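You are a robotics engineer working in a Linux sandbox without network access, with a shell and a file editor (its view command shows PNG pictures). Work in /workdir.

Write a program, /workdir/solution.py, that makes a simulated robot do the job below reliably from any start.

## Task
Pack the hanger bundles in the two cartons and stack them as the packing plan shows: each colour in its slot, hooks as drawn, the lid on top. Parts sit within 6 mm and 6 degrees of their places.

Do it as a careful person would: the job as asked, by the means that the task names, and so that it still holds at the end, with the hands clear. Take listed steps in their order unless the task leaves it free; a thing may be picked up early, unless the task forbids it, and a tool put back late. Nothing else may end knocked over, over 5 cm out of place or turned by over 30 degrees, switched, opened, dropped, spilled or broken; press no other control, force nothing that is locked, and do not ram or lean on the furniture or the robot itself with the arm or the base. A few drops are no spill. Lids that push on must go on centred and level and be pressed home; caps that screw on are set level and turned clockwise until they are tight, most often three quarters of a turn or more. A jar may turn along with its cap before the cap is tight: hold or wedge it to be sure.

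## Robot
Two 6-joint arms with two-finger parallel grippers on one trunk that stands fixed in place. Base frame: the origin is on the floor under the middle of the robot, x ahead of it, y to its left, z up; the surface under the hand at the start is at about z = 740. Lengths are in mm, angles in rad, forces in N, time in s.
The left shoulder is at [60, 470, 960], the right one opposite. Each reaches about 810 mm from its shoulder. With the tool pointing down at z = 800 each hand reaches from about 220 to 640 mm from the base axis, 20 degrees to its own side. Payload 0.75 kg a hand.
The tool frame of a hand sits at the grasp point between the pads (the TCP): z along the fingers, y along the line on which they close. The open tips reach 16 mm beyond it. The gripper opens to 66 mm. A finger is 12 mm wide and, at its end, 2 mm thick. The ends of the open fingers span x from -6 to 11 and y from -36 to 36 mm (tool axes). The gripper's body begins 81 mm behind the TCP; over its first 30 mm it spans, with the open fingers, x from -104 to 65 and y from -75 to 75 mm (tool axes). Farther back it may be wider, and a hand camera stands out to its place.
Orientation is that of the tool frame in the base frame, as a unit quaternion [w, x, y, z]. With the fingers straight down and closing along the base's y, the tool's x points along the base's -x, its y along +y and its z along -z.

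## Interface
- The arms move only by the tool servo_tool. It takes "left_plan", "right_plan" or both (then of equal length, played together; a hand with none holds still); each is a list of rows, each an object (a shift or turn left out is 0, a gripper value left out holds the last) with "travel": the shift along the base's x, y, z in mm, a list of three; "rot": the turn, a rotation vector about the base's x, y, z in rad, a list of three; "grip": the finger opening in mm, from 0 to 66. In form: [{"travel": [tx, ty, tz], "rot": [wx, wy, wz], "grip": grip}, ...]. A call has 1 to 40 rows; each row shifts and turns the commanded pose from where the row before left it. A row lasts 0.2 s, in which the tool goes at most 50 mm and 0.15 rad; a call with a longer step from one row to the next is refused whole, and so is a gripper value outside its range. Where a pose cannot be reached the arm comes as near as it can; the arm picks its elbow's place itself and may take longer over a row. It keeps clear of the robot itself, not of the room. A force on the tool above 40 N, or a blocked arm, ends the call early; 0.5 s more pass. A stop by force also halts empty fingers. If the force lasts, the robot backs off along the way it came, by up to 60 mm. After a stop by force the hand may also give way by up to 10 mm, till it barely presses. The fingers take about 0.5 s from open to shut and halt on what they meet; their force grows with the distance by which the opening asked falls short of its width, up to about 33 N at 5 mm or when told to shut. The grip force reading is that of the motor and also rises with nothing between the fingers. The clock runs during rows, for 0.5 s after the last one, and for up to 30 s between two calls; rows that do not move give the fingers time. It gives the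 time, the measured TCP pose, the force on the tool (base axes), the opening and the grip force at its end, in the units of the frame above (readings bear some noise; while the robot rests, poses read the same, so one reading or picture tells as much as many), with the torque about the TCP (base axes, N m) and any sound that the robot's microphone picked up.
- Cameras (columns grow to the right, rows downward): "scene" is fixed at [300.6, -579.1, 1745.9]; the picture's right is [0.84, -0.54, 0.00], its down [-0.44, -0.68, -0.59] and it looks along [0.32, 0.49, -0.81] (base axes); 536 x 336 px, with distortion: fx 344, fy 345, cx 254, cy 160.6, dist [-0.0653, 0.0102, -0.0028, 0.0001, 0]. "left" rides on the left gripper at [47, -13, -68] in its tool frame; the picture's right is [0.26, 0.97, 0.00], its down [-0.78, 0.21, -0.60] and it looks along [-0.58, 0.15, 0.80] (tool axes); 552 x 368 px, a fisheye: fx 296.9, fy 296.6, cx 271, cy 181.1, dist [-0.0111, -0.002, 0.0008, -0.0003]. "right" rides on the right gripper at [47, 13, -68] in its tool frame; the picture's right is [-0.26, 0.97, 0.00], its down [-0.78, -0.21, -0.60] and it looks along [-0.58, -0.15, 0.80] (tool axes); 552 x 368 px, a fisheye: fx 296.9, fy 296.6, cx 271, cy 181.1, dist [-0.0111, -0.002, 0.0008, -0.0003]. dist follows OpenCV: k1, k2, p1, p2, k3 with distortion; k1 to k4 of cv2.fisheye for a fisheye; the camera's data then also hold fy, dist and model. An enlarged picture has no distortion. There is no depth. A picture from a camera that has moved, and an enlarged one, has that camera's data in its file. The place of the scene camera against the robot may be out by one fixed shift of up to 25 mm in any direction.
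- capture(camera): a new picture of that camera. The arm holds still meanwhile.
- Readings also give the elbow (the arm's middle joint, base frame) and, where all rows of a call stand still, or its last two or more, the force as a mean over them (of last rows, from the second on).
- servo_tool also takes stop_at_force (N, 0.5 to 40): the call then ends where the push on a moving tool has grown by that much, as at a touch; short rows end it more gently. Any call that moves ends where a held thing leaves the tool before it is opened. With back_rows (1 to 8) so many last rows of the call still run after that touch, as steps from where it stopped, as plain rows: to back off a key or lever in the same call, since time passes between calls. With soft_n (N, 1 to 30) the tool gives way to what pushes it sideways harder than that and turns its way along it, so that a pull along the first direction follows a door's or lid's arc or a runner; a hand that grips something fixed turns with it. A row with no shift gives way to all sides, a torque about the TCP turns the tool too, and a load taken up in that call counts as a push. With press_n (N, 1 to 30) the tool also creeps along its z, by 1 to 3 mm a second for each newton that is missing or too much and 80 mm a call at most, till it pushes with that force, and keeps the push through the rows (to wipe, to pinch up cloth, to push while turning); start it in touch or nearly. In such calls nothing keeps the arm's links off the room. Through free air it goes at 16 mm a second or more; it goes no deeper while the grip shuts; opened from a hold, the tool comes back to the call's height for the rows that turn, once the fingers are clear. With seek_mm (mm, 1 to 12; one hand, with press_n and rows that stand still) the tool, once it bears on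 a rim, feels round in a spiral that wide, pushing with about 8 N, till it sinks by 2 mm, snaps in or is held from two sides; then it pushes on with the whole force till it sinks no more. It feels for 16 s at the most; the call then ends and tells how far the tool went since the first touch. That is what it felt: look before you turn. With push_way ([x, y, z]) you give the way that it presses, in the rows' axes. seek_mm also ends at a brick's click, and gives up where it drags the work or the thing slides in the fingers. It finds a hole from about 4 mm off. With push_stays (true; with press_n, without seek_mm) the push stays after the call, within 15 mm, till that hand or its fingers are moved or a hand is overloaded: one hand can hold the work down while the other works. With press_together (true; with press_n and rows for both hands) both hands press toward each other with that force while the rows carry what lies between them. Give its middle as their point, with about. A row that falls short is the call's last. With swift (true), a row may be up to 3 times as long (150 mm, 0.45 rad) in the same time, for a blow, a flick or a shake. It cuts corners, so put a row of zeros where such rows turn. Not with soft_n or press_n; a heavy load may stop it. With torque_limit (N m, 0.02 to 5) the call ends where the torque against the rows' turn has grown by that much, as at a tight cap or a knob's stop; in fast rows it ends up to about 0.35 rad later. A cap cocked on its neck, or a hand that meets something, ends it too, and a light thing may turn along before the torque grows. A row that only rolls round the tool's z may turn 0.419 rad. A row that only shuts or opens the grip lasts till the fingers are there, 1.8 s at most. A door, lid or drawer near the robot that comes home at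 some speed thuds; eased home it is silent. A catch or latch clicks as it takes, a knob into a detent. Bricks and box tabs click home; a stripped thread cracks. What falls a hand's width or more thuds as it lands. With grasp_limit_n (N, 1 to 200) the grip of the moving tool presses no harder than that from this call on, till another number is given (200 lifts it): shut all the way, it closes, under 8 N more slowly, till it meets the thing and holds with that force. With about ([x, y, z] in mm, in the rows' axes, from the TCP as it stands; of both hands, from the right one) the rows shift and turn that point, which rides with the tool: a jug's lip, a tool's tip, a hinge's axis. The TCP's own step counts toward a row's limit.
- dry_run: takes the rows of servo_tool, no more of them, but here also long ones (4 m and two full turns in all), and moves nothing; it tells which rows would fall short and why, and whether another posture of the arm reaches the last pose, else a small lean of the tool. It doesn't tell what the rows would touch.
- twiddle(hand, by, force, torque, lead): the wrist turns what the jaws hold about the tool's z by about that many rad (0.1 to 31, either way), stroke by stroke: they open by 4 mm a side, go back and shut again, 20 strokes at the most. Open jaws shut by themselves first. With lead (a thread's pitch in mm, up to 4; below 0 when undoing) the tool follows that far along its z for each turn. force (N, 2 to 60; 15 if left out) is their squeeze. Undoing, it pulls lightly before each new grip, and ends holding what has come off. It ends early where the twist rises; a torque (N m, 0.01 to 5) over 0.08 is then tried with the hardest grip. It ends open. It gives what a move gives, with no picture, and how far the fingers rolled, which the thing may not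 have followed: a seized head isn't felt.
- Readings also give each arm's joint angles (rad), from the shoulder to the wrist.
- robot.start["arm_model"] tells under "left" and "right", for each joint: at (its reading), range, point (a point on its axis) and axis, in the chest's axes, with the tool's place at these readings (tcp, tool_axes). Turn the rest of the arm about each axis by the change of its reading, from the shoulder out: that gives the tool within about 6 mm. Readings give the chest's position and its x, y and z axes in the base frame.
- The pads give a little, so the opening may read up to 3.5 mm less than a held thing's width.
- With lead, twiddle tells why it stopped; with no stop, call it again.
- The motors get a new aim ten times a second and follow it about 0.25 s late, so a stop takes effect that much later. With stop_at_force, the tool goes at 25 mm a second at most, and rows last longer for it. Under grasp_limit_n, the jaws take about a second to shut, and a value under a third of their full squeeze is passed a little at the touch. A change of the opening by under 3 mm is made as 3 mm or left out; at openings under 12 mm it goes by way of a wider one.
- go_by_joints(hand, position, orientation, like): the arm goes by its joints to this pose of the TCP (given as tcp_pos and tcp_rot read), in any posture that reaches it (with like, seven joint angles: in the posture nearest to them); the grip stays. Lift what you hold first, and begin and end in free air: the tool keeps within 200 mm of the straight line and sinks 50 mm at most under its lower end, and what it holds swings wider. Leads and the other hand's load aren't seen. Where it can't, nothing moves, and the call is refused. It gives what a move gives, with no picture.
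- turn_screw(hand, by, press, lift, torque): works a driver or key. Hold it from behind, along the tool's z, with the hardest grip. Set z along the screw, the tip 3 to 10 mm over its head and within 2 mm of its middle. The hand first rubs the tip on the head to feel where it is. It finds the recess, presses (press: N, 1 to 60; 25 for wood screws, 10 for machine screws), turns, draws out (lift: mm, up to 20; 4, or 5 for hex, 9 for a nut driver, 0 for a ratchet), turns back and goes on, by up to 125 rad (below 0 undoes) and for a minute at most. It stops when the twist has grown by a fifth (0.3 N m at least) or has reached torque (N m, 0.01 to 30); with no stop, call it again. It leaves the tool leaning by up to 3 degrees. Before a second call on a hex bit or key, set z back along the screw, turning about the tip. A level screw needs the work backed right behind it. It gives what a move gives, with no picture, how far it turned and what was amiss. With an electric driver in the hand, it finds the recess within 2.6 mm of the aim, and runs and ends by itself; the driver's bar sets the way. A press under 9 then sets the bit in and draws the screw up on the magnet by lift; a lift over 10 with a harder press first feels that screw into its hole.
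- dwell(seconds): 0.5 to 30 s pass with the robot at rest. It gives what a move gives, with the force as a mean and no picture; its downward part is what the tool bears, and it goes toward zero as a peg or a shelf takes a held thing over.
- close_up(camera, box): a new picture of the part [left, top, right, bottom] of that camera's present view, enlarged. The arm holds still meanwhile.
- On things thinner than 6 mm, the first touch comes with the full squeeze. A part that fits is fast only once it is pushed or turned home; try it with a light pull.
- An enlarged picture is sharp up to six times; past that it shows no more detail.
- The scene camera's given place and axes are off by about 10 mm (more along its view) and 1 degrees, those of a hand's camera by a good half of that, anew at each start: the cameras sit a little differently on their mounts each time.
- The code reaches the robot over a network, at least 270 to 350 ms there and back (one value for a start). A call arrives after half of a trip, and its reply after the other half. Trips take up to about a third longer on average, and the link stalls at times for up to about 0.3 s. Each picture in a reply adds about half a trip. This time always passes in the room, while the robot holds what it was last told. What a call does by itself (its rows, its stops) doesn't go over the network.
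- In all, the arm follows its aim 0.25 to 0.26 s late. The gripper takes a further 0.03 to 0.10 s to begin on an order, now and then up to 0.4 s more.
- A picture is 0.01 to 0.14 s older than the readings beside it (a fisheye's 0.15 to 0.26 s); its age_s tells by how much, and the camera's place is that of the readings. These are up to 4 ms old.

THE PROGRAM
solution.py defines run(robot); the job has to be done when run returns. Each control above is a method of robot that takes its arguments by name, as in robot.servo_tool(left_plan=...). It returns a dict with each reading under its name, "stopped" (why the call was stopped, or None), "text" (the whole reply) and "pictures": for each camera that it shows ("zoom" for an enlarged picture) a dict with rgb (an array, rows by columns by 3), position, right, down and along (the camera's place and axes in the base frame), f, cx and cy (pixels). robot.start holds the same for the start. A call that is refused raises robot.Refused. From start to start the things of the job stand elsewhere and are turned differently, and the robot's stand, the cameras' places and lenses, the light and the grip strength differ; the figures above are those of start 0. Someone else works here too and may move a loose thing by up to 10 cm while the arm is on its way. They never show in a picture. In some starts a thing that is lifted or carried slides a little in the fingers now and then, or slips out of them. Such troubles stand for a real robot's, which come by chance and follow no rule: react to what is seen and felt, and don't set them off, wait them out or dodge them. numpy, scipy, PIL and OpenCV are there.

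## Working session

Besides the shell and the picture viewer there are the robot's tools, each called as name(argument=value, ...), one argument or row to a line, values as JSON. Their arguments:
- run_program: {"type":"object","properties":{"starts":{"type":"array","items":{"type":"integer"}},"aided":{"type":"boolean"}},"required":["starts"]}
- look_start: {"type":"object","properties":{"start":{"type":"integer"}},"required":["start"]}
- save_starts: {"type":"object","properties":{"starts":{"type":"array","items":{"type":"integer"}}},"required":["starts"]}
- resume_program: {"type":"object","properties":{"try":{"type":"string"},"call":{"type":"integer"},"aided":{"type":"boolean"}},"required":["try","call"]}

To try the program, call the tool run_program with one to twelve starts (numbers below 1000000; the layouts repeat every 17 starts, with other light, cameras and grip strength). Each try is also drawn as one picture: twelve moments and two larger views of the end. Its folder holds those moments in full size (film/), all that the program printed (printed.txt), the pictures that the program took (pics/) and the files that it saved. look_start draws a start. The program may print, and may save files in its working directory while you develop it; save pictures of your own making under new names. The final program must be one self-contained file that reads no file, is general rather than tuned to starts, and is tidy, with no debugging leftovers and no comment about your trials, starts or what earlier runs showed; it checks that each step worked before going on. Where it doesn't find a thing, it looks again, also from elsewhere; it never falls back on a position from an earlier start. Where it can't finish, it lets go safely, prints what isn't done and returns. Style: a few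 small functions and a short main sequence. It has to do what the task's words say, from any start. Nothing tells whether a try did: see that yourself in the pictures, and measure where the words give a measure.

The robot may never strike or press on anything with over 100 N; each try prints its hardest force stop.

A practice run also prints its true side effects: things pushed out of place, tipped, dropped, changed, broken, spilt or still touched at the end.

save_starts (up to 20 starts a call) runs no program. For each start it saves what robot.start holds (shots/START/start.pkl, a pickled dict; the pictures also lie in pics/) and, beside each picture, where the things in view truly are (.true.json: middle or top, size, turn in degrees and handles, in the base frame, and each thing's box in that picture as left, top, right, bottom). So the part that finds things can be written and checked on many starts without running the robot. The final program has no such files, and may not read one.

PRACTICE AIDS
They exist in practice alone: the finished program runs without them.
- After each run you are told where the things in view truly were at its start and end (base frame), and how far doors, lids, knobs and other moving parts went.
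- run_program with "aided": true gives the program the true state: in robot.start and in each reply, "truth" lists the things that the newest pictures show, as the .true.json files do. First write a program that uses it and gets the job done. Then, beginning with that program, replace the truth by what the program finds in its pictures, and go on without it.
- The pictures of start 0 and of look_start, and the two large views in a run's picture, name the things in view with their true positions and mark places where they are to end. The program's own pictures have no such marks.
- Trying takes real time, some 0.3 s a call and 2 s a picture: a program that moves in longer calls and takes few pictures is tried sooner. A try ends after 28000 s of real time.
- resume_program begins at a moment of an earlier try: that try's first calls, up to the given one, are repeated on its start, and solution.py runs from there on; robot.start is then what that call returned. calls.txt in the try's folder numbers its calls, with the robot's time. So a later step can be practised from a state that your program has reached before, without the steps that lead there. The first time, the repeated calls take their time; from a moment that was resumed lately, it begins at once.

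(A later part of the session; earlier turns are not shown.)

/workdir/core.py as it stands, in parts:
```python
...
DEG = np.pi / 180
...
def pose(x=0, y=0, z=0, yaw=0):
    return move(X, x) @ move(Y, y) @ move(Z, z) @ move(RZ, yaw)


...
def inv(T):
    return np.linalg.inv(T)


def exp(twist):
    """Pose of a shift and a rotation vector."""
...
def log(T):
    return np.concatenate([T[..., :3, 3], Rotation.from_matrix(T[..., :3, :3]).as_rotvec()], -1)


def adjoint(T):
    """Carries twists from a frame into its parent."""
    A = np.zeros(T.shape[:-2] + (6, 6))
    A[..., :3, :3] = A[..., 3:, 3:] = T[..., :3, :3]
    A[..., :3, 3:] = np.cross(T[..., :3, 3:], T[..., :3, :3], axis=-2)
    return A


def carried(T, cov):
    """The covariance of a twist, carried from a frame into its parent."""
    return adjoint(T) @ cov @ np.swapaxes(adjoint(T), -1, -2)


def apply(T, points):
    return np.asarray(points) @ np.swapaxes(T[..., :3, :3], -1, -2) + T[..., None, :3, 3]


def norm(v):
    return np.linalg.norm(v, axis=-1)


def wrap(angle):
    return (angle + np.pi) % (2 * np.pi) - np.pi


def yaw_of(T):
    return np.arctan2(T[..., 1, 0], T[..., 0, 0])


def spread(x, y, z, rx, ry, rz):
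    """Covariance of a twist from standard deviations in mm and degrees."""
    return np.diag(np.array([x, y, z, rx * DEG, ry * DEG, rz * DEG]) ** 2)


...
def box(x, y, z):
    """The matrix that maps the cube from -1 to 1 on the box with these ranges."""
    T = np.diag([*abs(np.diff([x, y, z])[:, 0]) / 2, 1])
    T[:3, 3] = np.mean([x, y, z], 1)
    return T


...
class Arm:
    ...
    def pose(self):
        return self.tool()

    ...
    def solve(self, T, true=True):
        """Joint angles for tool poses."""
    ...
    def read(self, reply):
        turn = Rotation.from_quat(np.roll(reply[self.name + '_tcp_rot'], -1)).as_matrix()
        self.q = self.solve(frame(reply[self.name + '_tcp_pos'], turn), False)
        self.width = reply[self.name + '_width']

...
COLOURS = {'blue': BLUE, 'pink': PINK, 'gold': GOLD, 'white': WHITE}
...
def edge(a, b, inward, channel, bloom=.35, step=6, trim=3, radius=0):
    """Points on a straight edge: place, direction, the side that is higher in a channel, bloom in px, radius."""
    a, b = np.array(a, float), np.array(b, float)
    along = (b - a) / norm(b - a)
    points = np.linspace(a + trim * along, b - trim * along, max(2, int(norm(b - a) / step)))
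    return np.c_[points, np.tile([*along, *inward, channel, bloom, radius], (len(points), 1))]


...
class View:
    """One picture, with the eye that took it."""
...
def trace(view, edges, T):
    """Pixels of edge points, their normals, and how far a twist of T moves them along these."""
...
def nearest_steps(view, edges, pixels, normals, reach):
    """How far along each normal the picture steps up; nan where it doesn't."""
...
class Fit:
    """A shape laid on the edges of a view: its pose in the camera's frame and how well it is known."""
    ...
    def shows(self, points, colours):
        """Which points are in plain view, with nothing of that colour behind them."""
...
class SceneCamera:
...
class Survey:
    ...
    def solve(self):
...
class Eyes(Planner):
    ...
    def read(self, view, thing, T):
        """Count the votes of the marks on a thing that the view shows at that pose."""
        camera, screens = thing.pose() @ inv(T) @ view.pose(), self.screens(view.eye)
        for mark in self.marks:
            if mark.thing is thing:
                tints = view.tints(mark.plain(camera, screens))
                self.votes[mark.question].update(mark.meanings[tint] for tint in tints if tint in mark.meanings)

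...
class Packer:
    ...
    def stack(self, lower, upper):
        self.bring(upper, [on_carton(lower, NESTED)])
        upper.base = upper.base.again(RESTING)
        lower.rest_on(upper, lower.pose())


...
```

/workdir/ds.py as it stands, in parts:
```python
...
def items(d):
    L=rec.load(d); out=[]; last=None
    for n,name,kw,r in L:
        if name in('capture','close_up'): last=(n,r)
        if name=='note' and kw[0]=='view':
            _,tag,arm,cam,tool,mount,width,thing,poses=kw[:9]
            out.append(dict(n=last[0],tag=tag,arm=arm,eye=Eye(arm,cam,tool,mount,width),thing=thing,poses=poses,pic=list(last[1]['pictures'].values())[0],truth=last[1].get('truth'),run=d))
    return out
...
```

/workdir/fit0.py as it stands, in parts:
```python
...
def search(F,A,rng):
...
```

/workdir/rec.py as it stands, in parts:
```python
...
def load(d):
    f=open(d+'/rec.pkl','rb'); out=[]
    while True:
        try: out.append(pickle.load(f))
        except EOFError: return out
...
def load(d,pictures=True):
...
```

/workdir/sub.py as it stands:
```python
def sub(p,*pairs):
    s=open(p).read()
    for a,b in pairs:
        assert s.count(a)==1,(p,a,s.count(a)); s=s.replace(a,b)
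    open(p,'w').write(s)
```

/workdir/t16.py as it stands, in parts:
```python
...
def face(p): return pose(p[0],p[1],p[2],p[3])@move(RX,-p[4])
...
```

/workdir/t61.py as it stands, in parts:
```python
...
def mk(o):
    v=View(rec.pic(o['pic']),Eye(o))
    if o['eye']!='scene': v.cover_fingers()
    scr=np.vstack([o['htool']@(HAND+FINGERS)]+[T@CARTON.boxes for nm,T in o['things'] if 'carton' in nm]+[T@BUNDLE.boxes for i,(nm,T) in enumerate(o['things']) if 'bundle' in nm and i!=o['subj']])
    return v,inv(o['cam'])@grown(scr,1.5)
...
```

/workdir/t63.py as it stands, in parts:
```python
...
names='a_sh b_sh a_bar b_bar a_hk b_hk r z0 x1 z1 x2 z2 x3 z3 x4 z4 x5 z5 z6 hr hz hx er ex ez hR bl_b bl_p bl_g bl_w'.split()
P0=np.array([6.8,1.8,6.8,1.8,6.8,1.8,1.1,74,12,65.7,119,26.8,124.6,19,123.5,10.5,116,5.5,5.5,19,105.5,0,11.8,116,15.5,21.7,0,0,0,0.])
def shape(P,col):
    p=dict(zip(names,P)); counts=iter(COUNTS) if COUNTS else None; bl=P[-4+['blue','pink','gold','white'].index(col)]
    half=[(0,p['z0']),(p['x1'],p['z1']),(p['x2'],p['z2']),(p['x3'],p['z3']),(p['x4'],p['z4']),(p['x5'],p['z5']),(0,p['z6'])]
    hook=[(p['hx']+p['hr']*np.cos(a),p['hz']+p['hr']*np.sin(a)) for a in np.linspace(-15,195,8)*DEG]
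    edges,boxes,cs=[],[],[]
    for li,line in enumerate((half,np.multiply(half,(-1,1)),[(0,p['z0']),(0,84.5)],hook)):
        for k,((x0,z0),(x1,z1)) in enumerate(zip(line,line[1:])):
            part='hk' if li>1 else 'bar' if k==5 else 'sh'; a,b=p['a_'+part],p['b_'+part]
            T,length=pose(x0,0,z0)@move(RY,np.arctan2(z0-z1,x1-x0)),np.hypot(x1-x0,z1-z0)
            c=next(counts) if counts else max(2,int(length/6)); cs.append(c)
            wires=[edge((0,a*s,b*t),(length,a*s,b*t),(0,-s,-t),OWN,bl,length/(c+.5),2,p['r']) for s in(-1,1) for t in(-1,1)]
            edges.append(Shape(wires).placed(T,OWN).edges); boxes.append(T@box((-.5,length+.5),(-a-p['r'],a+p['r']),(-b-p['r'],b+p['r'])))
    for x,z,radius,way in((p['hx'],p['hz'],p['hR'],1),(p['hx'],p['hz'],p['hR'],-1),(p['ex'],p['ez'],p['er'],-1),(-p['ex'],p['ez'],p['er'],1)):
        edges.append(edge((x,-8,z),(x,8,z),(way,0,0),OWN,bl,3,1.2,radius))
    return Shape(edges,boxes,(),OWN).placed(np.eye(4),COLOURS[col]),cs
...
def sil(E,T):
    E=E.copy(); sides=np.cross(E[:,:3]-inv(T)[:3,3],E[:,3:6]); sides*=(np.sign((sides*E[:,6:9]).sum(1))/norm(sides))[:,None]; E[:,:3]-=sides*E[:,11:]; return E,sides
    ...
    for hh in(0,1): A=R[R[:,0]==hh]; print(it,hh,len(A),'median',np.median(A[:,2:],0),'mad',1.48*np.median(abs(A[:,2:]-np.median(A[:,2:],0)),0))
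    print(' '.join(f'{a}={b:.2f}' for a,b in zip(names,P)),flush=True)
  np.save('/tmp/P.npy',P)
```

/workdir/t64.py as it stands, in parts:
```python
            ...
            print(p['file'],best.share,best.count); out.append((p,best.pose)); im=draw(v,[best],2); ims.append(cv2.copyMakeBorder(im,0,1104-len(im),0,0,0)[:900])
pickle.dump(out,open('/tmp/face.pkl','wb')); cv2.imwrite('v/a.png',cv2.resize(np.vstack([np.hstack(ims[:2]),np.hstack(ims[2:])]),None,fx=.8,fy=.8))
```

View /workdir/v/a.png

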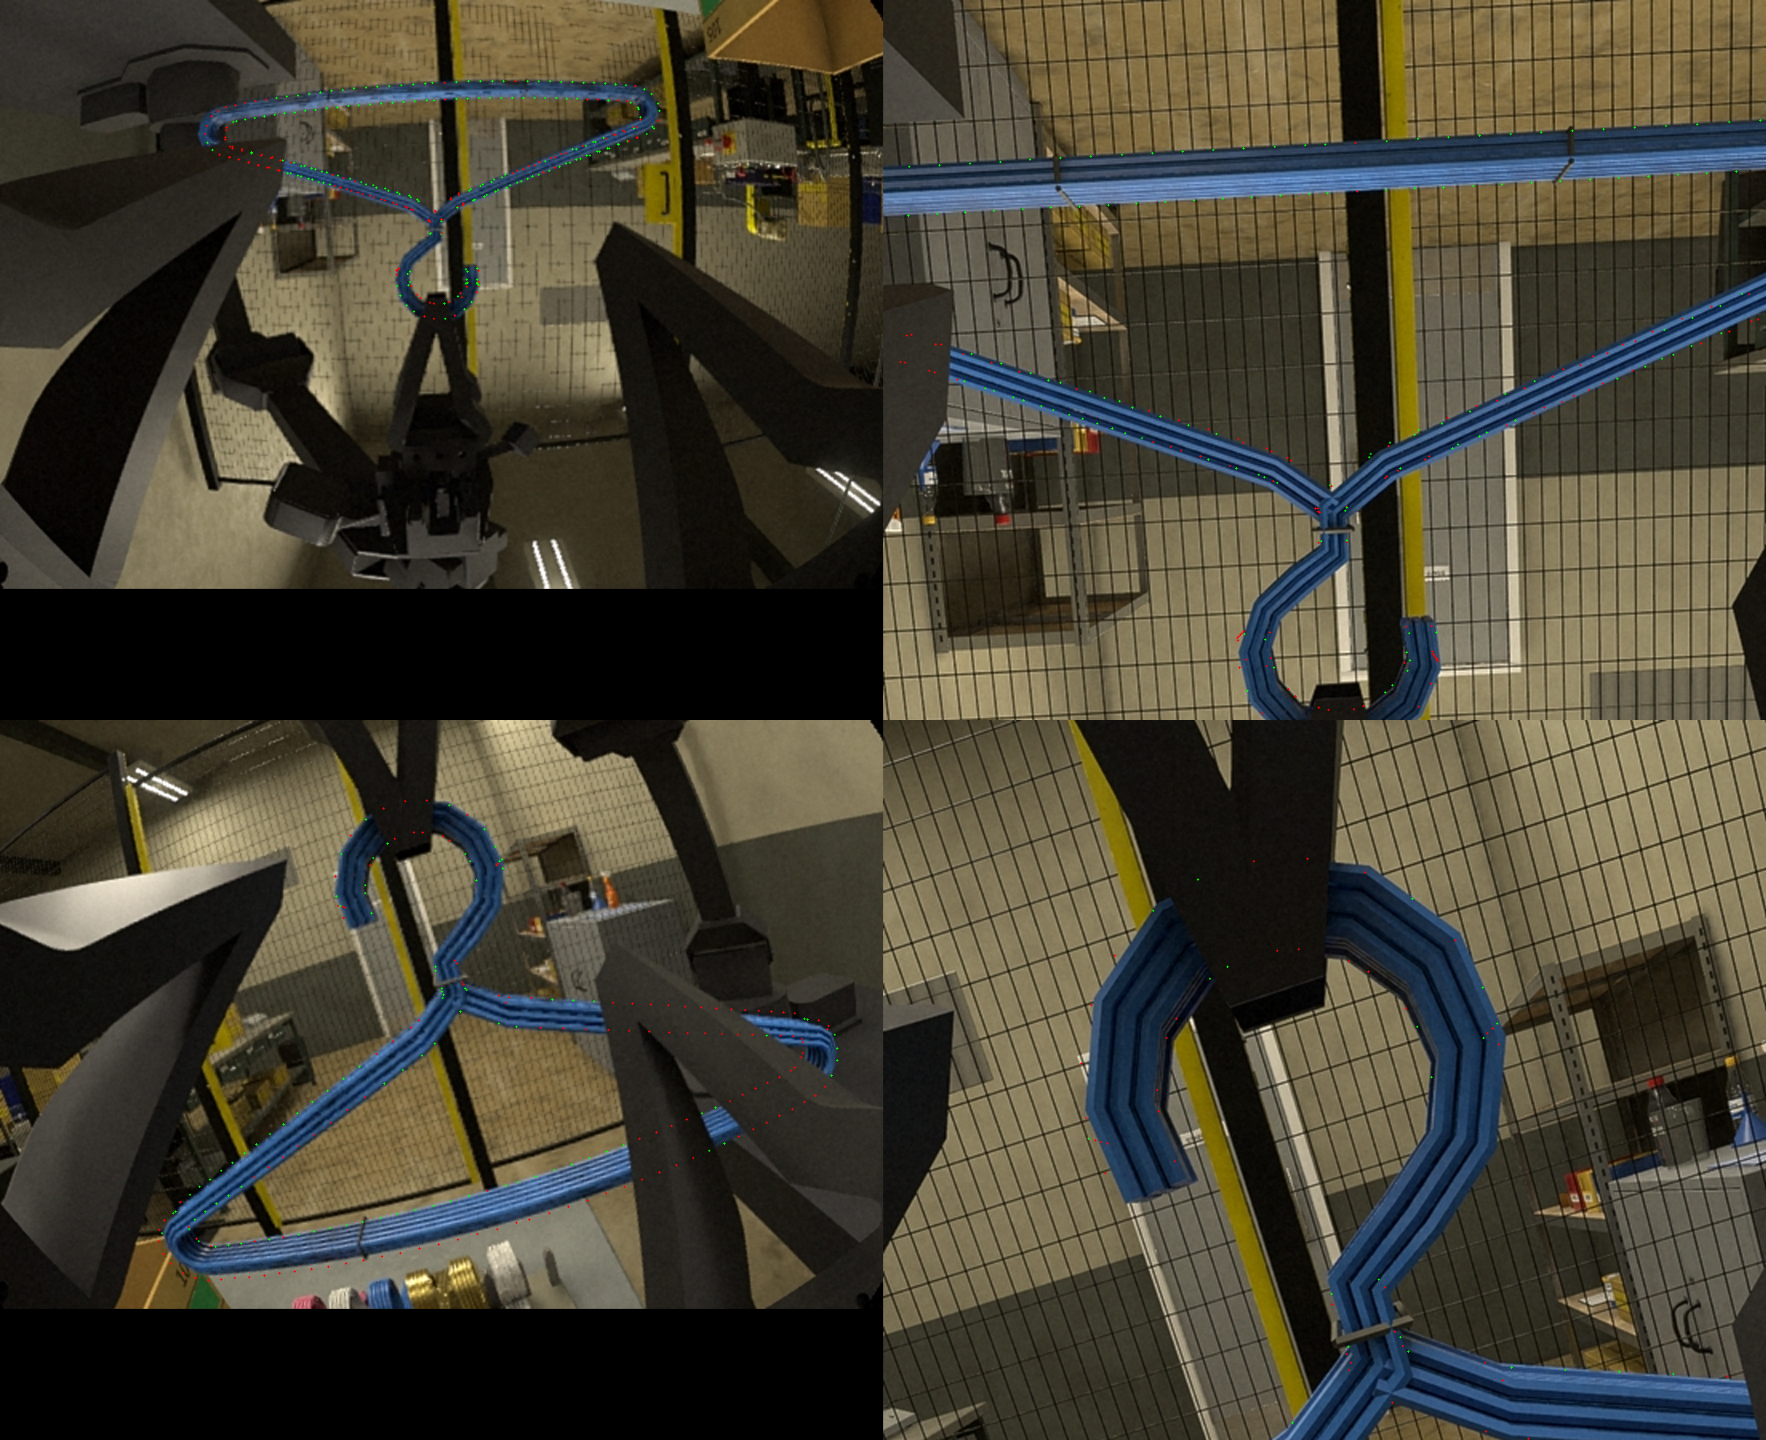

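```bash
cd /workdir && export OMP_NUM_THREADS=1 && cat > t65.py <<'E'
from t63 import *
from multiprocessing import Pool
W=[o for o in D if o['eye']!='scene' and o['truth']['tilt']<=1]
for p,T in pickle.load(open('/tmp/face.pkl','rb')): W.append(dict(face=1,pic=p,fit=T,col='blue'))
def one(a):
    o,P=a; global cache
    if cache[0]!=P.tobytes(): cache=P.tobytes(),{c:shape(P,c)[0] for c in COLOURS},{c:[shape(P+.05*e,c)[0].edges for e in np.eye(len(P))] for c in COLOURS}
    _,S,dS=cache; sh=S[o['col']]; k=len(P); face='face' in o
    if face:
        class E: q=None
        v,scr=View(rec.pic(o['pic']),E),(); f=Fit(v,sh,o['fit'],spread(1,1,1,.5,.5,.5)); row=None
    else:
        v,scr=mk(o); f=Fit(v,sh,o.get('fit',inv(o['cam'])@o['T']),spread(3,3,3,3,3,3),scr)
        if f.share<.4 or f.count<40: return
        T=o['gauge']@o['cam']@f.pose; e=T[:3,:3].T@(np.array(o['truth']['centre'])-apply(T,[(0,0,63.5)])[0]); dr=log(inv(T)@pose(yaw=o['truth']['yaw']*DEG))[3:]
        row=[o['holder']=='left',list(COLOURS).index(o['col']),*e,*dr/DEG,f.share]
        if norm(e)>8: return
    E,sides=sil(sh.edges,f.pose); keep=f.shows(E[:,:3]-1.3*sides*(E[:,11:]>0),E[:,9]); E=E[keep]
    px=v.picture['f']/norm(f.pose[:3,3]+f.pose[:3,2]*60); reach=int(np.clip(2*px,3,12))
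    u,n,mv=trace(v,E,f.pose); gap=np.nan_to_num(nearest_steps(v,E,u,n,reach),nan=99)
    J=np.stack([((trace(v,sil(x,f.pose)[0][keep],f.pose)[0]-u)*n).sum(1)/.05 for x in dS[o['col']]],1); J[abs(J).max(1)>8*px]=0
    w=(1+(gap/(.4*reach))**2)**-2/(.5*reach)**2*(20 if face else 1); A=np.c_[J,mv]; h=A.T@(A*w[:,None]); b=A.T@(w*gap); h[k:,k:]+=f.prior*.01
    if not face:
        M=adjoint(pose(z=-63.5)); s=.4 if o['truth']['tilt']==0 else .9; wt=1/np.array([1,1,1,s*DEG,s*DEG,.4*DEG])**2
        h[k:,k:]+=M.T@(M*wt[:,None]); b[k:]+=M.T@(wt*np.r_[e,dr])
    K=h[:k,k:]@inv(h[k:,k:]); return h[:k,:k]-K@h[k:,:k],b[:k]-K@b[k:],row,f.pose
cache=(None,)
P=P0.copy(); prior=np.diag(1/np.array([1.5]*6+[.7]+[2]*19+[.3]*4)**2)
with Pool(2) as pool:
  for it in range(6):
    H=prior.copy(); g=prior@(P0-P); R=[]
    for o,r in zip(W,pool.map(one,[(o,P) for o in W],40)):
        if r: H+=r[0]; g+=r[1]; o['fit']=r[3]; R+=[r[2]]*bool(r[2])
    R=np.array(R); P=P+1.5*np.linalg.solve(H,g)
    for hh in(0,1): A=R[R[:,0]==hh]; print(it,hh,len(A),'median',np.median(A[:,2:],0),'mad',1.48*np.median(abs(A[:,2:]-np.median(A[:,2:],0)),0))
    if it>3 or it==0: print(' '.join(f'{a}={b:.2f}' for a,b in zip(names,P)),flush=True)
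np.save('/tmp/P.npy',P); pickle.dump([(o['pic'],o['fit']) for o in W if 'face' in o],open('/tmp/face2.pkl','wb'))
E
time python3 t65.py
```

```text
0 0 112 median [ 0.78  0.6   0.17 -0.26 -0.52 -0.79  0.61] mad [2.02 2.28 1.72 0.99 1.03 1.04 0.11]
0 1 100 median [-0.81  0.07  0.46  0.23  0.82  0.94  0.57] mad [1.75 1.87 0.95 1.16 0.96 0.95 0.07]
a_sh=6.69 b_sh=1.28 a_bar=5.81 b_bar=1.45 a_hk=6.58 b_hk=1.09 r=1.82 z0=72.75 x1=12.43 z1=64.23 x2=119.28 z2=23.86 x3=125.70 z3=16.09 x4=124.76 z4=7.65 x5=115.99 z5=2.91 z6=2.99 hr=18.92 hz=104.63 hx=-0.15 er=12.28 ex=117.17 ez=13.78 hR=21.93 bl_b=0.01 bl_p=0.18 bl_g=-0.28 bl_w=-0.07
1 0 113 median [-0.04  0.51 -1.4  -0.58 -0.4  -0.69  0.65] mad [1.32 1.85 1.43 1.02 0.91 0.83 0.12]
1 1 100 median [-0.39 -0.15 -1.32 -0.45  0.43  0.66  0.65] mad [1.33 1.61 0.99 0.77 0.79 0.74 0.07]
2 0 113 median [-0.17  0.69 -0.23 -0.62 -0.44 -0.67  0.66] mad [1.31 1.89 1.29 0.97 0.88 0.94 0.12]
2 1 103 median [-0.27 -0.14 -0.07 -0.7   0.4   0.53  0.68] mad [1.27 1.98 1.45 0.78 0.83 0.81 0.08]
3 0 115 median [-0.09  0.61 -0.62 -0.57 -0.36 -0.69  0.68] mad [1.21 1.87 1.09 0.98 0.82 0.92 0.14]
3 1 102 median [-0.29 -0.21 -0.39 -0.75  0.27  0.48  0.7 ] mad [1.12 2.07 1.44 0.83 0.87 0.77 0.08]
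4 0 115 median [-0.13  0.7  -0.48 -0.52 -0.33 -0.7   0.69] mad [1.08 1.69 1.07 0.91 0.87 0.86 0.12]
4 1 101 median [-0.33 -0.11 -0.16 -0.78  0.26  0.41  0.7 ] mad [1.14 1.81 1.32 0.78 0.85 0.78 0.08]
a_sh=6.61 b_sh=1.01 a_bar=5.16 b_bar=0.92 a_hk=6.13 b_hk=0.61 r=2.56 z0=74.13 x1=12.69 z1=65.33 x2=120.58 z2=23.27 x3=125.92 z3=14.66 x4=124.67 z4=8.54 x5=112.30 z5=3.90 z6=4.02 hr=18.62 hz=106.26 hx=0.22 er=12.24 ex=117.51 ez=14.68 hR=22.13 bl_b=-0.07 bl_p=0.16 bl_g=-0.68 bl_w=-0.20
5 0 112 median [-0.1   0.69 -0.38 -0.58 -0.24 -0.69  0.69] mad [0.98 1.77 1.07 0.92 0.87 0.84 0.12]
5 1 102 median [-0.27 -0.13 -0.24 -0.83  0.3   0.41  0.7 ] mad [1.14 1.79 1.23 0.8  0.87 0.69 0.08]
a_sh=6.51 b_sh=0.95 a_bar=5.08 b_bar=0.82 a_hk=6.02 b_hk=0.54 r=2.66 z0=74.05 x1=12.67 z1=65.44 x2=121.04 z2=23.02 x3=125.84 z3=14.40 x4=124.61 z4=8.49 x5=111.46 z5=3.92 z6=4.03 hr=18.60 hz=106.44 hx=0.22 er=12.29 ex=117.42 ez=14.67 hR=22.12 bl_b=-0.06 bl_p=0.19 bl_g=-0.67 bl_w=-0.17
real	1m25.676s
user	2m32.835s
sys	0m8.639s
```

```bash
cd /workdir && export OMP_NUM_THREADS=1 && cat > /tmp/ed.py <<'E'
from sub import sub
sub('t63.py',("hR bl_b","hR k_shR k_barR k_shL k_barL k_neck k_hk bl_b"),("21.7,0,0,0,0.]","21.7,0,0,0,0,0,0,0,0,0,0.]"),
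("            c=next(counts)","            sk=p['k_'+(part+'RL'[li] if li<2 else ('neck','hk')[li-2])]\n            c=next(counts)"),
("edge((0,a*s,b*t),(length,a*s,b*t)","edge((0,a*s+sk*t,b*t),(length,a*s+sk*t,b*t)"),
("box((-.5,length+.5),(-a-p['r'],a+p['r']),(-b-p['r'],b+p['r'])))","np.array([[1,0,0,0],[0,1,sk/b,0],[0,0,1,0],[0,0,0,1]])@box((-.5,length+.5),(-a-p['r'],a+p['r']),(-b-p['r'],b+p['r'])))"))
sub('t65.py',("[2]*19+[.3]*4","[2]*25+[.3]*4"))
E
PYTHONPATH=. python3 /tmp/ed.py; time python3 t65.py
```

```text
0 0 112 median [ 0.78  0.6   0.17 -0.26 -0.52 -0.79  0.61] mad [2.02 2.28 1.72 0.99 1.03 1.04 0.11]
0 1 100 median [-0.81  0.07  0.46  0.23  0.82  0.94  0.57] mad [1.75 1.87 0.95 1.16 0.96 0.95 0.07]
a_sh=6.39 b_sh=1.12 a_bar=6.13 b_bar=1.39 a_hk=6.74 b_hk=0.90 r=1.93 z0=72.76 x1=12.42 z1=64.28 x2=119.56 z2=23.66 x3=125.85 z3=15.97 x4=124.71 z4=7.33 x5=116.27 z5=3.00 z6=3.11 hr=18.88 hz=104.58 hx=-0.15 er=12.16 ex=117.33 ez=13.78 hR=21.86 k_shR=0.65 k_barR=0.58 k_shL=-0.71 k_barL=-0.84 k_neck=0.19 k_hk=0.33 bl_b=0.07 bl_p=0.19 bl_g=-0.29 bl_w=-0.05
1 0 116 median [-0.03  0.74 -1.22 -0.59 -0.34 -0.74  0.69] mad [1.26 1.85 1.29 0.83 0.84 0.82 0.11]
1 1 106 median [-0.24 -0.18 -1.13 -0.41  0.31  0.45  0.7 ] mad [1.27 1.63 0.99 0.82 0.83 0.74 0.08]
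2 0 115 median [ 0.03  0.87 -0.36 -0.53 -0.3  -0.52  0.7 ] mad [1.11 1.74 1.24 0.86 0.94 0.91 0.11]
2 1 105 median [-0.28 -0.29  0.04 -0.24  0.33  0.34  0.73] mad [1.16 1.78 1.04 0.78 0.82 0.63 0.1 ]
3 0 114 median [-0.22  0.84 -0.59 -0.48 -0.28 -0.5   0.71] mad [1.2  1.59 1.42 0.94 1.03 0.88 0.12]
3 1 107 median [-0.2  -0.59 -0.35 -0.25  0.38  0.2   0.73] mad [1.   1.65 1.16 0.96 0.78 0.71 0.1 ]
4 0 113 median [-0.11  0.68 -0.42 -0.34 -0.13 -0.51  0.72] mad [1.14 1.84 1.34 1.05 0.95 0.84 0.13]
4 1 104 median [-0.33 -0.41 -0.34 -0.27  0.33  0.09  0.76] mad [1.07 1.7  1.16 1.   0.7  0.79 0.1 ]
a_sh=4.87 b_sh=0.49 a_bar=5.01 b_bar=0.31 a_hk=5.63 b_hk=0.02 r=3.11 z0=74.04 x1=12.57 z1=65.40 x2=120.31 z2=23.39 x3=126.27 z3=15.81 x4=124.64 z4=8.00 x5=116.76 z5=4.15 z6=4.17 hr=18.59 hz=106.07 hx=0.20 er=12.82 ex=116.83 ez=14.45 hR=21.89 k_shR=0.34 k_barR=0.24 k_shL=-0.51 k_barL=-0.35 k_neck=0.23 k_hk=-0.08 bl_b=0.08 bl_p=0.12 bl_g=-0.65 bl_w=-0.18
5 0 110 median [-0.16  1.02 -0.65 -0.78 -0.26 -0.44  0.75] mad [1.16 2.12 1.34 1.64 1.09 0.94 0.09]
5 1 103 median [-0.29 -0.19 -0.22 -0.29  0.22  0.02  0.78] mad [1.33 2.2  1.28 1.66 0.89 0.71 0.1 ]
a_sh=4.70 b_sh=0.38 a_bar=4.85 b_bar=0.21 a_hk=4.73 b_hk=-0.03 r=3.25 z0=74.05 x1=12.71 z1=65.41 x2=120.52 z2=23.33 x3=126.09 z3=15.84 x4=124.46 z4=8.01 x5=116.89 z5=4.18 z6=4.21 hr=18.63 hz=106.19 hx=0.23 er=12.57 ex=116.85 ez=14.72 hR=21.98 k_shR=0.25 k_barR=0.16 k_shL=-0.42 k_barL=-0.28 k_neck=0.04 k_hk=0.05 bl_b=0.09 bl_p=0.12 bl_g=-0.62 bl_w=-0.17
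real	1m28.399s
user	2m38.676s
sys	0m8.346s
```

```bash
cd /workdir && export OMP_NUM_THREADS=1 && cat > t66.py <<'E'
from t63 import *
from multiprocessing import Pool
G=defaultdict(list)
for o in D: G[o['group']].append(o)
G=[g for g in G.values() if any(o['eye']!='scene' for o in g)]
Pn=np.load('/tmp/P.npy')
def setp(P,**k):
    P=P.copy()
    for a,b in k.items():
        for i,n in enumerate(names):
            if n.startswith(a): P[i]=b
    return P
def est(a):
    g,P,give,jit,key,scene=a; o=g[0]; hold=o[key]; T0=o['htool']@hold; H=inv(carried(inv(hold),spread(*give))); x=np.zeros(6); used=0; sh=shape(P,o['col'])[0]; shares=[]
    for o in g:
        if o['eye']=='scene' and not scene: continue
        v,scr=mk(o); B=pose(*o['creep'])@T0; guess=inv(o['cam'])@B@exp(x); J=SceneCamera.jitter if o['eye']=='scene' else spread(.7,.7,jit,.07,.07,.07)
        f=Fit(v,sh,guess,inv(H)+carried(inv(guess),J),scr); shares.append(f.share)
        if f.share<.35 or f.count<25: continue
        sc=min(1,150/f.count); blur=sc*inv(np.eye(6)+sc*f.weight@carried(inv(f.pose),J)); Wt=blur@f.weight; xf=log(inv(B)@o['cam']@f.pose)
        b=H@x+Wt@xf+blur@f.pull; H=H+Wt; x=np.linalg.solve(H,b); used+=1
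    T=o['gauge']@pose(*o['creep'])@T0@exp(x); e=T[:3,:3].T@(np.array(o['truth']['centre'])-apply(T,[(0,0,63.5)])[0])
    T1=o['gauge']@pose(*o['creep'])@T0; e1=T1[:3,:3].T@(np.array(o['truth']['centre'])-apply(T1,[(0,0,63.5)])[0])
    return [o['holder']=='left',used,*e,wrap(o['truth']['yaw']*DEG-yaw_of(T))/DEG,o['truth']['tilt']-np.degrees(np.arccos(T[2,2])),np.mean(shares),*e1,wrap(o['truth']['yaw']*DEG-yaw_of(T1))/DEG]
def test(pool,name,*a):
    R=np.array(pool.map(est,[(g,*a) for g in G],20),float); s=''
    for h in(0,1): A=R[R[:,0]==h]; s+=f' mean {A[:,2:6].mean(0)}'
    print(f'{name:22s}',len(R),'unused',int((R[:,1]==0).sum()),'rms',np.sqrt((R[:,2:7]**2).mean(0)),'yaw>1.3',int((abs(R[:,5])>1.3).sum()),s,'share %.2f'%R[:,7].mean(),flush=True); return R
if __name__=='__main__':
  with Pool(2) as pool:
    old=(2.5,.5,3.5,3,5,1.5); new=(2.5,.4,3.5,3,5,.5)
    R=test(pool,'old',P0,old,.7,'hold',1); print('no measure: rms',np.sqrt((R[:,8:]**2).mean(0)))
    R=test(pool,'old nominal',P0,old,.7,'hold0',0); print('nominal: rms',np.sqrt((R[:,8:]**2).mean(0)))
    test(pool,'old tight',P0,new,.7,'hold0',0)
    test(pool,'new',Pn,old,.7,'hold0',0)
    test(pool,'new tight',Pn,new,.7,'hold0',0)
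    test(pool,'new tight jit',Pn,new,2.5,'hold0',0)
    test(pool,'new tight scene',Pn,new,.7,'hold0',1)
E
time python3 t66.py
```

```text
old                    263 unused 1 rms [1.59 1.06 1.56 1.05 1.08] yaw>1.3 38  mean [ 0.49  0.09  0.88 -0.26] mean [-0.74  0.08  0.82  0.61] share 0.56
no measure: rms [2.94 1.17 2.68 1.03]
old nominal            263 unused 2 rms [1.78 1.25 2.4  0.98 1.23] yaw>1.3 47  mean [ 0.35  0.07  1.2  -0.33] mean [-1.55 -0.33  1.53  0.2 ] share 0.56
nominal: rms [4.78 1.8  4.24 1.33]
old tight              263 unused 3 rms [1.72 1.28 2.48 0.83 1.27] yaw>1.3 26  mean [ 0.34  0.14  1.28 -0.09] mean [-1.49 -0.31  1.63 -0.05] share 0.55
new                    263 unused 0 rms [1.58 1.46 2.89 1.08 1.53] yaw>1.3 38  mean [ 0.15 -0.09  0.96 -0.23] mean [-0.77 -0.67  1.39 -0.35] share 0.69
new tight              263 unused 2 rms [1.37 1.45 2.6  0.98 1.51] yaw>1.3 30  mean [ 0.04  0.12  0.66 -0.05] mean [-0.78 -0.65  1.33 -0.35] share 0.68
new tight jit          263 unused 2 rms [1.51 1.47 2.74 1.02 1.83] yaw>1.3 32  mean [ 0.14  0.1   0.8  -0.04] mean [-0.62 -0.68  1.37 -0.41] share 0.69
new tight scene        263 unused 2 rms [1.39 1.4  2.5  0.98 1.48] yaw>1.3 31  mean [ 0.13 -0.    0.8   0.05] mean [-0.66 -0.67  1.25 -0.36] share 0.60
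real	2m23.401s
user	4m19.541s
sys	0m13.989s
```

```bash
cd /workdir && export OMP_NUM_THREADS=1 && cat > t67.py <<'E'
from t66 import *
with Pool(2) as pool:
    R=test(pool,'new tight',Pn,(2.5,.4,3.5,3,5,.5),.7,'hold0',0)
    R2=test(pool,'new prev',Pn,(2.5,.4,3.5,3,5,.5),.7,'hold',0)
    R3=test(pool,'old prev',P0,(2.5,.5,3.5,3,5,1.5),.7,'hold',1)
for A in(R,R2,R3): print(np.percentile(abs(A[:,2:7]),[50,80,95],axis=0).T.round(1).tolist())
for g,r,r2 in zip(G,R,R2):
    if abs(r[5])>1.6 or abs(r[4])>5: o=g[0]; print(o['d'][5:],o['n'],o['col'],o['holder'],len(g),o['w'],o['truth']['tilt'],'est',r[1:8].round(1),'nom',r[8:].round(1),'prev',r2[2:6].round(1))
E
time python3 t67.py
```

```text
new tight              263 unused 1 rms [1.31 1.44 2.58 0.97 1.5 ] yaw>1.3 31  mean [ 0.02  0.11  0.7  -0.06] mean [-0.66 -0.68  1.29 -0.36] share 0.69
new prev               263 unused 0 rms [1.34 0.91 1.19 0.79 0.81] yaw>1.3 17  mean [-0.25  0.1   0.2  -0.22] mean [-0.42 -0.14 -0.    0.35] share 0.70
old prev               263 unused 0 rms [1.61 1.12 1.75 1.04 1.05] yaw>1.3 42  mean [ 0.49  0.07  0.89 -0.25] mean [-0.77  0.07  0.96  0.57] share 0.56
[[0.7, 1.5, 2.7], [0.6, 1.5, 3.3], [0.8, 1.9, 5.1], [0.5, 0.9, 2.6], [0.5, 1.2, 3.5]]
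[[0.7, 1.5, 2.5], [0.5, 1.1, 1.6], [0.6, 1.4, 2.3], [0.5, 0.8, 1.4], [0.5, 0.8, 1.5]]
[[0.9, 1.8, 2.9], [0.6, 1.2, 2.0], [1.0, 1.9, 3.5], [0.6, 1.2, 1.9], [0.6, 1.3, 2.2]]
021_start38 253 blue right 2 12.8 1 est [ 1.  -1.1 -2.   2.9  1.7 -2.3  0.6] nom [ 1.1 -1.4  4.9  0.8] prev [-0.7 -0.6  0.5  0.3]
021_start38 264 blue right 2 12.8 1 est [ 1.  -1.5 -2.3  3.2  2.5 -3.   0.6] nom [ 1.1 -1.2  5.   1.1] prev [-0.4 -0.3 -0.8  1. ]
021_start38 1236 blue left 2 13.0 1 est [ 1.  -0.6 -2.2  3.  -1.8 -2.8  0.7] nom [ 1.5 -2.7  2.5 -2.1] prev [-1.1 -0.5 -1.   1. ]
021_start38 1680 pink left 2 12.8 0 est [ 1.   0.1 -3.9  7.2 -2.8 -5.2  0.7] nom [ 7.  -2.1  7.1 -2.1] prev [-0.6  0.3 -1.1  0.6]
021_start38 1700 pink left 2 12.8 0 est [ 1.  -0.1 -3.7  6.4 -2.9 -4.8  0.7] nom [ 7.5 -2.9  7.9 -3. ] prev [-1.  -0.3  0.3  0.2]
021_start38 1717 pink left 2 12.8 0 est [ 1.   0.8 -5.   8.9 -3.4 -5.5  0.6] nom [ 8.1 -4.1  7.9 -3.5] prev [-0.1 -0.8 -0.8  0.2]
021_start38 1732 pink left 2 12.8 0 est [ 1.  -1.1 -5.5  9.8 -4.  -7.4  0.7] nom [ 8.2 -4.5  8.7 -4. ] prev [-0.6 -0.5 -0.4  0.6]
021_start38 1750 pink left 2 12.9 1 est [ 1.   1.5 -5.  11.5 -3.2 -6.4  0.6] nom [ 8.9 -4.9  9.3 -4.2] prev [-0.5 -1.  -0.2  0.6]
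021_start38 1885 pink left 2 12.6 0 est [ 1.  -0.  -1.6  4.2 -1.7 -3.5  0.7] nom [9.4 1.  8.  0.1] prev [-0.9  1.5  0.   0.4]
021_start38 1987 pink left 2 12.8 2 est [ 1.  -1.9 -1.6  5.7 -1.1 -1.   0.8] nom [6.9 0.1 5.4 0.2] prev [ 0.2 -0.2 -0.3  1.1]
021_start38 2003 pink left 2 12.2 5 est [ 1.  -0.  -4.8  8.4 -3.3  2.3  0.6] nom [ 8.5 -2.3 10.5 -0.8] prev [-1.   0.6 -0.5  1.3]
021_start38 2112 pink left 2 12.8 1 est [ 1.   1.  -4.1  8.6 -2.9 -5.1  0.6] nom [ 9.9 -2.2  8.  -2. ] prev [-0.5 -0.6 -0.1  0.2]
021_start38 2129 pink left 2 12.8 1 est [ 1.   1.9 -3.7  9.9 -2.6 -3.6  0.6] nom [10.7 -2.9  8.7 -2.5] prev [ 2.3 -1.1  0.7  0.2]
021_start38 2145 pink left 2 12.8 0 est [ 1.  -0.  -4.8 10.7 -3.1 -6.3  0.6] nom [11.  -3.   9.  -2.4] prev [ 1.2 -1.4  0.5  0.9]
021_start38 2161 pink left 2 12.8 1 est [ 1.   0.8 -4.6 12.5 -3.1 -6.8  0.6] nom [12.1 -3.6  9.8 -3.1] prev [-0.9 -0.8  0.1  1. ]
022_start45 571 pink left 2 13.0 3 est [ 1.  -0.9  2.9  0.9  1.8 -0.4  0.4] nom [-0.3  2.6  2.5  1.6] prev [-3.1 -1.6 -1.1 -1. ]
022_start45 740 white left 1 14.8 0 est [ 1.   1.5 -2.6  2.6 -2.  -2.4  0.4] nom [-4.9  3.9  7.2  0.7] prev [ 2.8  1.1 -3.7  0.6]
022_start46 183 blue right 1 12.7 4 est [ 1.   2.  -2.   6.9  1.5 -3.3  0.6] nom [-5.   0.8  7.5 -0.4] prev [-0.3  0.5  0.5 -1. ]
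022_start46 270 blue right 1 13.0 2 est [ 1.   2.9  4.2  0.7 -2.5  0.4  0.7] nom [-5.4  3.5  4.2 -1.9] prev [ 1.3  3.  -0.1 -1.2]
022_start46 285 blue right 1 13.0 1 est [ 1.   1.3  4.2  1.3 -2.7 -3.9  0.8] nom [-4.8  3.2  4.  -2.5] prev [-0.1  1.8 -0.4 -2.1]
022_start46 300 blue right 1 13.0 0 est [ 1.   1.9  4.7  1.9 -2.8 -5.2  0.6] nom [-4.   4.3  4.9 -2.8] prev [-0.6  1.2 -0.9 -2.2]
022_start47 189 blue right 1 13.7 1 est [ 1.   0.7  2.4  0.8 -2.6 -2.2  0.8] nom [-6.5  3.   2.9 -3.3] prev [ 0.   0.2 -0.2 -1.3]
022_start50 456 gold right 2 12.4 2 est [ 2.   0.4 -0.9  5.1  0.4  0.3  0.5] nom [-0.6 -0.4  7.2  0.5] prev [ 0.3 -0.3  1.   0.7]
022_start50 629 gold left 3 12.7 3 est [ 3.  -0.8 -1.6  2.7 -1.7  0.5  0.5] nom [ 5.1 -0.8  7.7 -0.8] prev [ 0.3 -0.7  1.  -0.2]
022_start58 872 white right 1 13.6 0 est [ 0.   0.5 -1.   1.1  2.  -2.   0.3] nom [ 0.5 -1.   1.1  2. ] prev [-3.7  2.8 -3.3 -0.3]
022_start58 917 white right 1 13.3 0 est [ 1.  -0.3 -1.8  4.4  1.7 -2.9  0.5] nom [ 1.3 -3.7  2.7  3.2] prev [-2.  -0.  -0.3 -1.9]
022_start58 932 white right 2 11.2 12 est [ 1.   4.4 -3.2 13.2  2.9  0.9  0.5] nom [-1.5 -1.  12.6  1.4] prev [ 4.8 -1.2  6.8 -2. ]
real	1m0.687s
user	1m51.315s
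sys	0m5.420s
```

```bash
cd /workdir && export OMP_NUM_THREADS=1 && cat > t68.py <<'E'
from t66 import *
base=setp(Pn,z0=74,x1=12.7,z1=65.4,x2=120.5,z2=23.3,x3=126,z3=15.8,x4=124.5,z4=8,x5=117,z5=4.2,z6=4.2,hr=18.7,hz=106.2,hx=0,er=12.5,ex=116.8,ez=14.7,hR=22,bl=0)
V={'stadium':setp(base,a_=4.8,b_=.01,r=3.2,k_=0),'stadium gold':setp(base,a_=4.8,b_=.01,r=3.2,k_=0,bl_g=-.6),'round':setp(base,a_=5.7,b_=.9,r=2.3,k_=0),'sheared':setp(base,a_=5.7,b_=1,r=2.2,k_=.6,k_shL=-.6,k_barL=-.6,k_hk=-.3,k_neck=0),'square':setp(base,a_=6.5,b_=1.7,r=1.3,k_=0)}
def free(a):
    o,P=a; v,scr=mk(o); f=Fit(v,shape(P,o['col'])[0],inv(o['cam'])@o['T'],spread(3,3,3,3,3,3),scr)
    T=o['gauge']@o['cam']@f.pose; e=T[:3,:3].T@(np.array(o['truth']['centre'])-apply(T,[(0,0,63.5)])[0]); dr=log(inv(T)@pose(yaw=o['truth']['yaw']*DEG))[3:]
    return [o['holder']=='left',*e,*dr/DEG,f.share,f.count]
W=[o for o in D if o['eye']!='scene' and o['truth']['tilt']<=1]
with Pool(2) as pool:
  for k,P in V.items():
    A=test(pool,k,P,(2.5,.4,3.5,3,5,.8),.7,'hold',0); print('   ',np.percentile(abs(A[:,2:7]),[50,80,95],axis=0).T.round(1).tolist())
    R=np.array(pool.map(free,[(o,P) for o in W],20),float); R=R[R[:,-1]>40]
    print('    free',*[np.median(R[R[:,0]==h][:,1:],0) for h in(0,1)],'mad',1.48*np.median(abs(R[:,1:7]),0))
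E
time python3 t68.py
```

```text
stadium                263 unused 1 rms [1.7  1.08 1.67 0.7  0.92] yaw>1.3 12  mean [-0.03 -0.01  0.18 -0.16] mean [-0.53 -0.34 -0.08  0.3 ] share 0.58
    [[0.9, 2.0, 2.9], [0.6, 1.1, 2.2], [0.8, 1.7, 3.0], [0.5, 0.8, 1.3], [0.6, 1.0, 1.7]]
    free [  0.39   1.42  -0.55  -1.03  -0.34  -0.31   0.6  162.  ] [ -0.47  -0.11  -0.28  -0.11   0.34   0.36   0.61 166.5 ] mad [1.71 2.3  1.45 1.45 0.98 0.75]
stadium gold           263 unused 2 rms [1.76 1.1  1.58 0.74 0.97] yaw>1.3 14  mean [ 0.06  0.06  0.07 -0.2 ] mean [-0.69 -0.28 -0.17  0.29] share 0.58
    [[1.1, 2.2, 3.4], [0.6, 1.1, 2.2], [0.9, 2.0, 3.3], [0.5, 0.8, 1.4], [0.6, 1.1, 2.0]]
    free [  0.57   1.36  -0.92  -0.86  -0.26  -0.37   0.62 164.5 ] [ -1.12   0.34  -0.81  -0.33   0.29   0.34   0.62 165.  ] mad [1.86 2.36 1.82 1.54 0.95 0.76]
round                  263 unused 1 rms [1.27 0.95 1.23 0.62 0.72] yaw>1.3 12  mean [-0.17 -0.11  0.19 -0.1 ] mean [-0.32 -0.47  0.07  0.26] share 0.60
    [[0.7, 1.5, 2.6], [0.5, 1.1, 1.8], [0.6, 1.4, 2.2], [0.4, 0.7, 1.2], [0.4, 0.9, 1.5]]
    free [  0.23   0.85  -0.48  -0.78  -0.23  -0.39   0.63 127.  ] [ -0.6   -0.13  -0.35  -0.39   0.25   0.28   0.6  120.  ] mad [1.44 1.67 1.29 1.37 0.9  0.76]
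sheared                263 unused 0 rms [1.28 0.87 1.27 0.62 0.69] yaw>1.3 9  mean [-0.24  0.13  0.11 -0.15] mean [-0.18 -0.1   0.21  0.33] share 0.67
    [[0.7, 1.5, 2.5], [0.5, 1.1, 1.7], [0.5, 1.3, 2.7], [0.4, 0.8, 1.3], [0.4, 0.8, 1.3]]
    free [  0.2    1.06  -0.56  -0.43  -0.26  -0.4    0.67 137.  ] [ -0.44  -0.26  -0.21   0.03   0.3    0.31   0.71 148.  ] mad [1.4  2.18 1.27 1.01 0.86 0.75]
square                 263 unused 0 rms [1.33 0.97 1.27 0.7  0.77] yaw>1.3 11  mean [-0.25 -0.19  0.33 -0.08] mean [-0.29 -0.54  0.17  0.26] share 0.59
    [[0.7, 1.6, 2.4], [0.6, 1.2, 1.9], [0.6, 1.6, 2.4], [0.4, 0.8, 1.2], [0.4, 0.9, 1.4]]
    free [  0.19   0.92  -0.5   -0.92  -0.28  -0.36   0.62 124.5 ] [ -0.6   -0.18  -0.35  -0.54   0.2    0.34   0.58 118.5 ] mad [1.45 1.76 1.22 1.37 0.83 0.73]
real	2m39.706s
user	4m48.561s
sys	0m12.948s
```

```bash
cd /workdir && cat > t69.py <<'E'
import re,glob,numpy as np,sys
from collections import Counter
R=[];V=Counter()
for d in sorted(glob.glob(sys.argv[1])):
    L=open(d+'/log.txt').read().split('\n')
    for i,l in enumerate(L):
        if ' bottom |' in l:
            V[l.count('|')]+=1
            a=[re.search(r'down19 from \[.*?\] to \[(.*?)\].*tilt (\d+)',x) for x in L[i-3:i]]; a=[x for x in a if x]; m=re.search(r'moved \[(.*?)\]',L[i+1])
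            if a and m: R.append([float(a[-1][1].split()[0]),float(m[1].split()[0]),float(m[1].split()[1]),int(a[-1][2])])
R=np.array(R); print(V,len(R)); print('arm',np.sort(R[:,0])[[0,1,2,-3,-2,-1]],'carton',np.sort(R[:,1])[[0,1,2,-3,-2,-1]],'rel',np.sort(R[:,0]-R[:,1])[[0,1,2,-3,-2,-1]]); print(R[R[:,3]>2])
E
python3 t69.py 'runs/022_*'; grep -E "bundle: |carton: |lid: |!!" runs/022_start58/log.txt | sed 's/ at \[.*-> / /; s/  */ /g; s/ aside 0//; s/ roll 0//' | grep -v "NOT IN$" | uniq -f2 | cut -c1-150 | awk '$1>700'
```

```text
Counter({1: 90, 2: 15}) 102
arm [-1.9 -1.5 -1.4  1.4  1.7  2.3] carton [-5.9 -1.2 -0.9  0.7  0.9  1.1] rel [-1.6 -1.3 -1.2  1.8  2.3  4. ]
[[-1.9 -5.9  0.8  8. ]]
721 1344 pink bundle: right tilt 51 GOAL [ 634. -201. 935. -171.]
748 1397 pink bundle: right tilt 51 GOAL [ 630. -176. 935. -171.]
772 1440 !! no way for white bundle
772 1440 white bundle: right tilt 46 GOAL [ 351. -278. 741. -96.]
794 1479 !! no way for white bundle
794 1479 white bundle: right tilt 35 GOAL [268. 146. 741. -80.]
822 1522 !! no way for white bundle
822 1522 white bundle: right tilt 35 GOAL [ 322. -275. 741. -96.]
838 1549 !! SLID 92/98 88/96 98/99 !72/-16 err [0.3 0.2 0.3] yaw 0.2 tilt 0/0.5 low 744/744
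851 1577 !! SLID 85/89 99/99 !68/29 err [-0.6 0.3 0.2] yaw 0.3 tilt 1/0.7 low 744/743
865 1607 !! SLID 80/83 94/97 !70/-25 err [-1.6 0.8 -0.1] yaw 0.3 tilt 0/0.3 low 744/744
866 1609 !!! ASIDE the white bundle does not go in err [-1.7 0.5 0.0] yaw 0.6 tilt 1/0.2 low 805/805
879 1636 !! STANDS19 from [0.3 0.4 1.5] to [-8.3 3.0 39.2 0.4 1.3 -0.7] w 13.4 f [3.6, 4.5, 11.8] err [5.9 -1.9 4.4] yaw -1.6 tilt 6/1.4 low 772/778
879 1636 !! NOT IN 91/95 94/97
896 1674 !! SLID 74/56 91/96 !61/-27 err [-0.4 -0.1 1.0] yaw -1.7 tilt 1/0.3 low 744/743
910 1704 !! SLID !88/43 96/98 !58/-11 err [-1.8 0.1 0.3] yaw -1.0 tilt 0/0.7 low 744/744
927 1738 !! STANDS19 from [0.0 4.9 4.5] to [-4.6 9.3 28.8 1.8 1.4 -0.8] w 11.7 f [-7.5, -20.1, 32.7] err [-2.9 -0.2 8.7] yaw -3.5 tilt 13/2.2 low 749/
927 1738 !! NOT IN !79/39 91/98
949 1780 !!! RECOVER the white bundle does not go in widths [66.0, 0.0]
950 1782 !! no way for white bundle
950 1782 white bundle: right tilt 35 GOAL [268. 146. 741. -80.]
957 1790 !! SLID !72/38 err [6.4 1.7 0.7] yaw -0.0 tilt 0/0.1 low 810/810
973 1825 !! SLID 84/92 87/98 !70/22 err [3.3 -1.4 -0.9] yaw 0.9 tilt 0/0.6 low 744/745
988 1857 !! SLID 83/88 86/97 !68/-27 err [0.9 -0.1 -1.6] yaw 0.5 tilt 1/0.4 low 744/746
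1002 1889 !! STANDS19 from [0.3 1.4 1.2] to [-0.7 0.2 5.7 0.2 0.3 -0.3] w 13.4 f [-3.9, -9.6, 4.4] err [-0.1 -1.1 -2.1] yaw -0.3 tilt 1/0.4 low 744/74
1002 1889 !! NOT IN 83/87 82/98
1003 1891 !!! ASIDE the white bundle does not go in err [0.5 -1.7 -2.0] yaw 0.7 tilt 1/0.1 low 802/805
1027 1936 !!! RECOVER the white bundle does not go in widths [66.0, 0.0]
1028 1938 !! no way for white bundle
1028 1938 white bundle: right tilt 35 GOAL [ 322. -275. 741. -96.]
1035 1946 !! SLID !83/47 err [-0.5 -1.2 0.8] yaw -0.8 tilt 0/0.2 low 810/809
1051 1980 !! STANDS19 from [0.7 5.4 4.9] to [-0.5 4.0 37.2 0.7 0.5 -0.6] w 12.8 f [-1.8, -11.4, 18.4] err [-0.6 1.2 6.3] yaw -1.7 tilt 7/0.8 low 769/7
1051 1980 !! NOT IN 83/92 96/97
1073 2027 !! no way for white bundle
1073 2027 white bundle: right tilt 35 GOAL [268. 146. 741. -80.]
1096 2064 !! no way for white bundle
1096 2064 white bundle: right tilt 35 GOAL [ 322. -275. 741. -96.]
1119 2100 !! no way for white bundle
1119 2100 white bundle: right tilt 35 GOAL [268. 146. 741. -80.]
1135 2127 !! SLID 82/96 85/95 98/99 !78/32 err [-1.3 -2.3 1.1] yaw 0.8 tilt 1/0.3 low 744/743
1154 2165 !! no way for white bundle
1154 2165 white bundle: right tilt 35 GOAL [ 322. -275. 741. -96.]
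1177 2201 !! no way for white bundle
1177 2201 white bundle: right tilt 35 GOAL [268. 146. 741. -80.]
```

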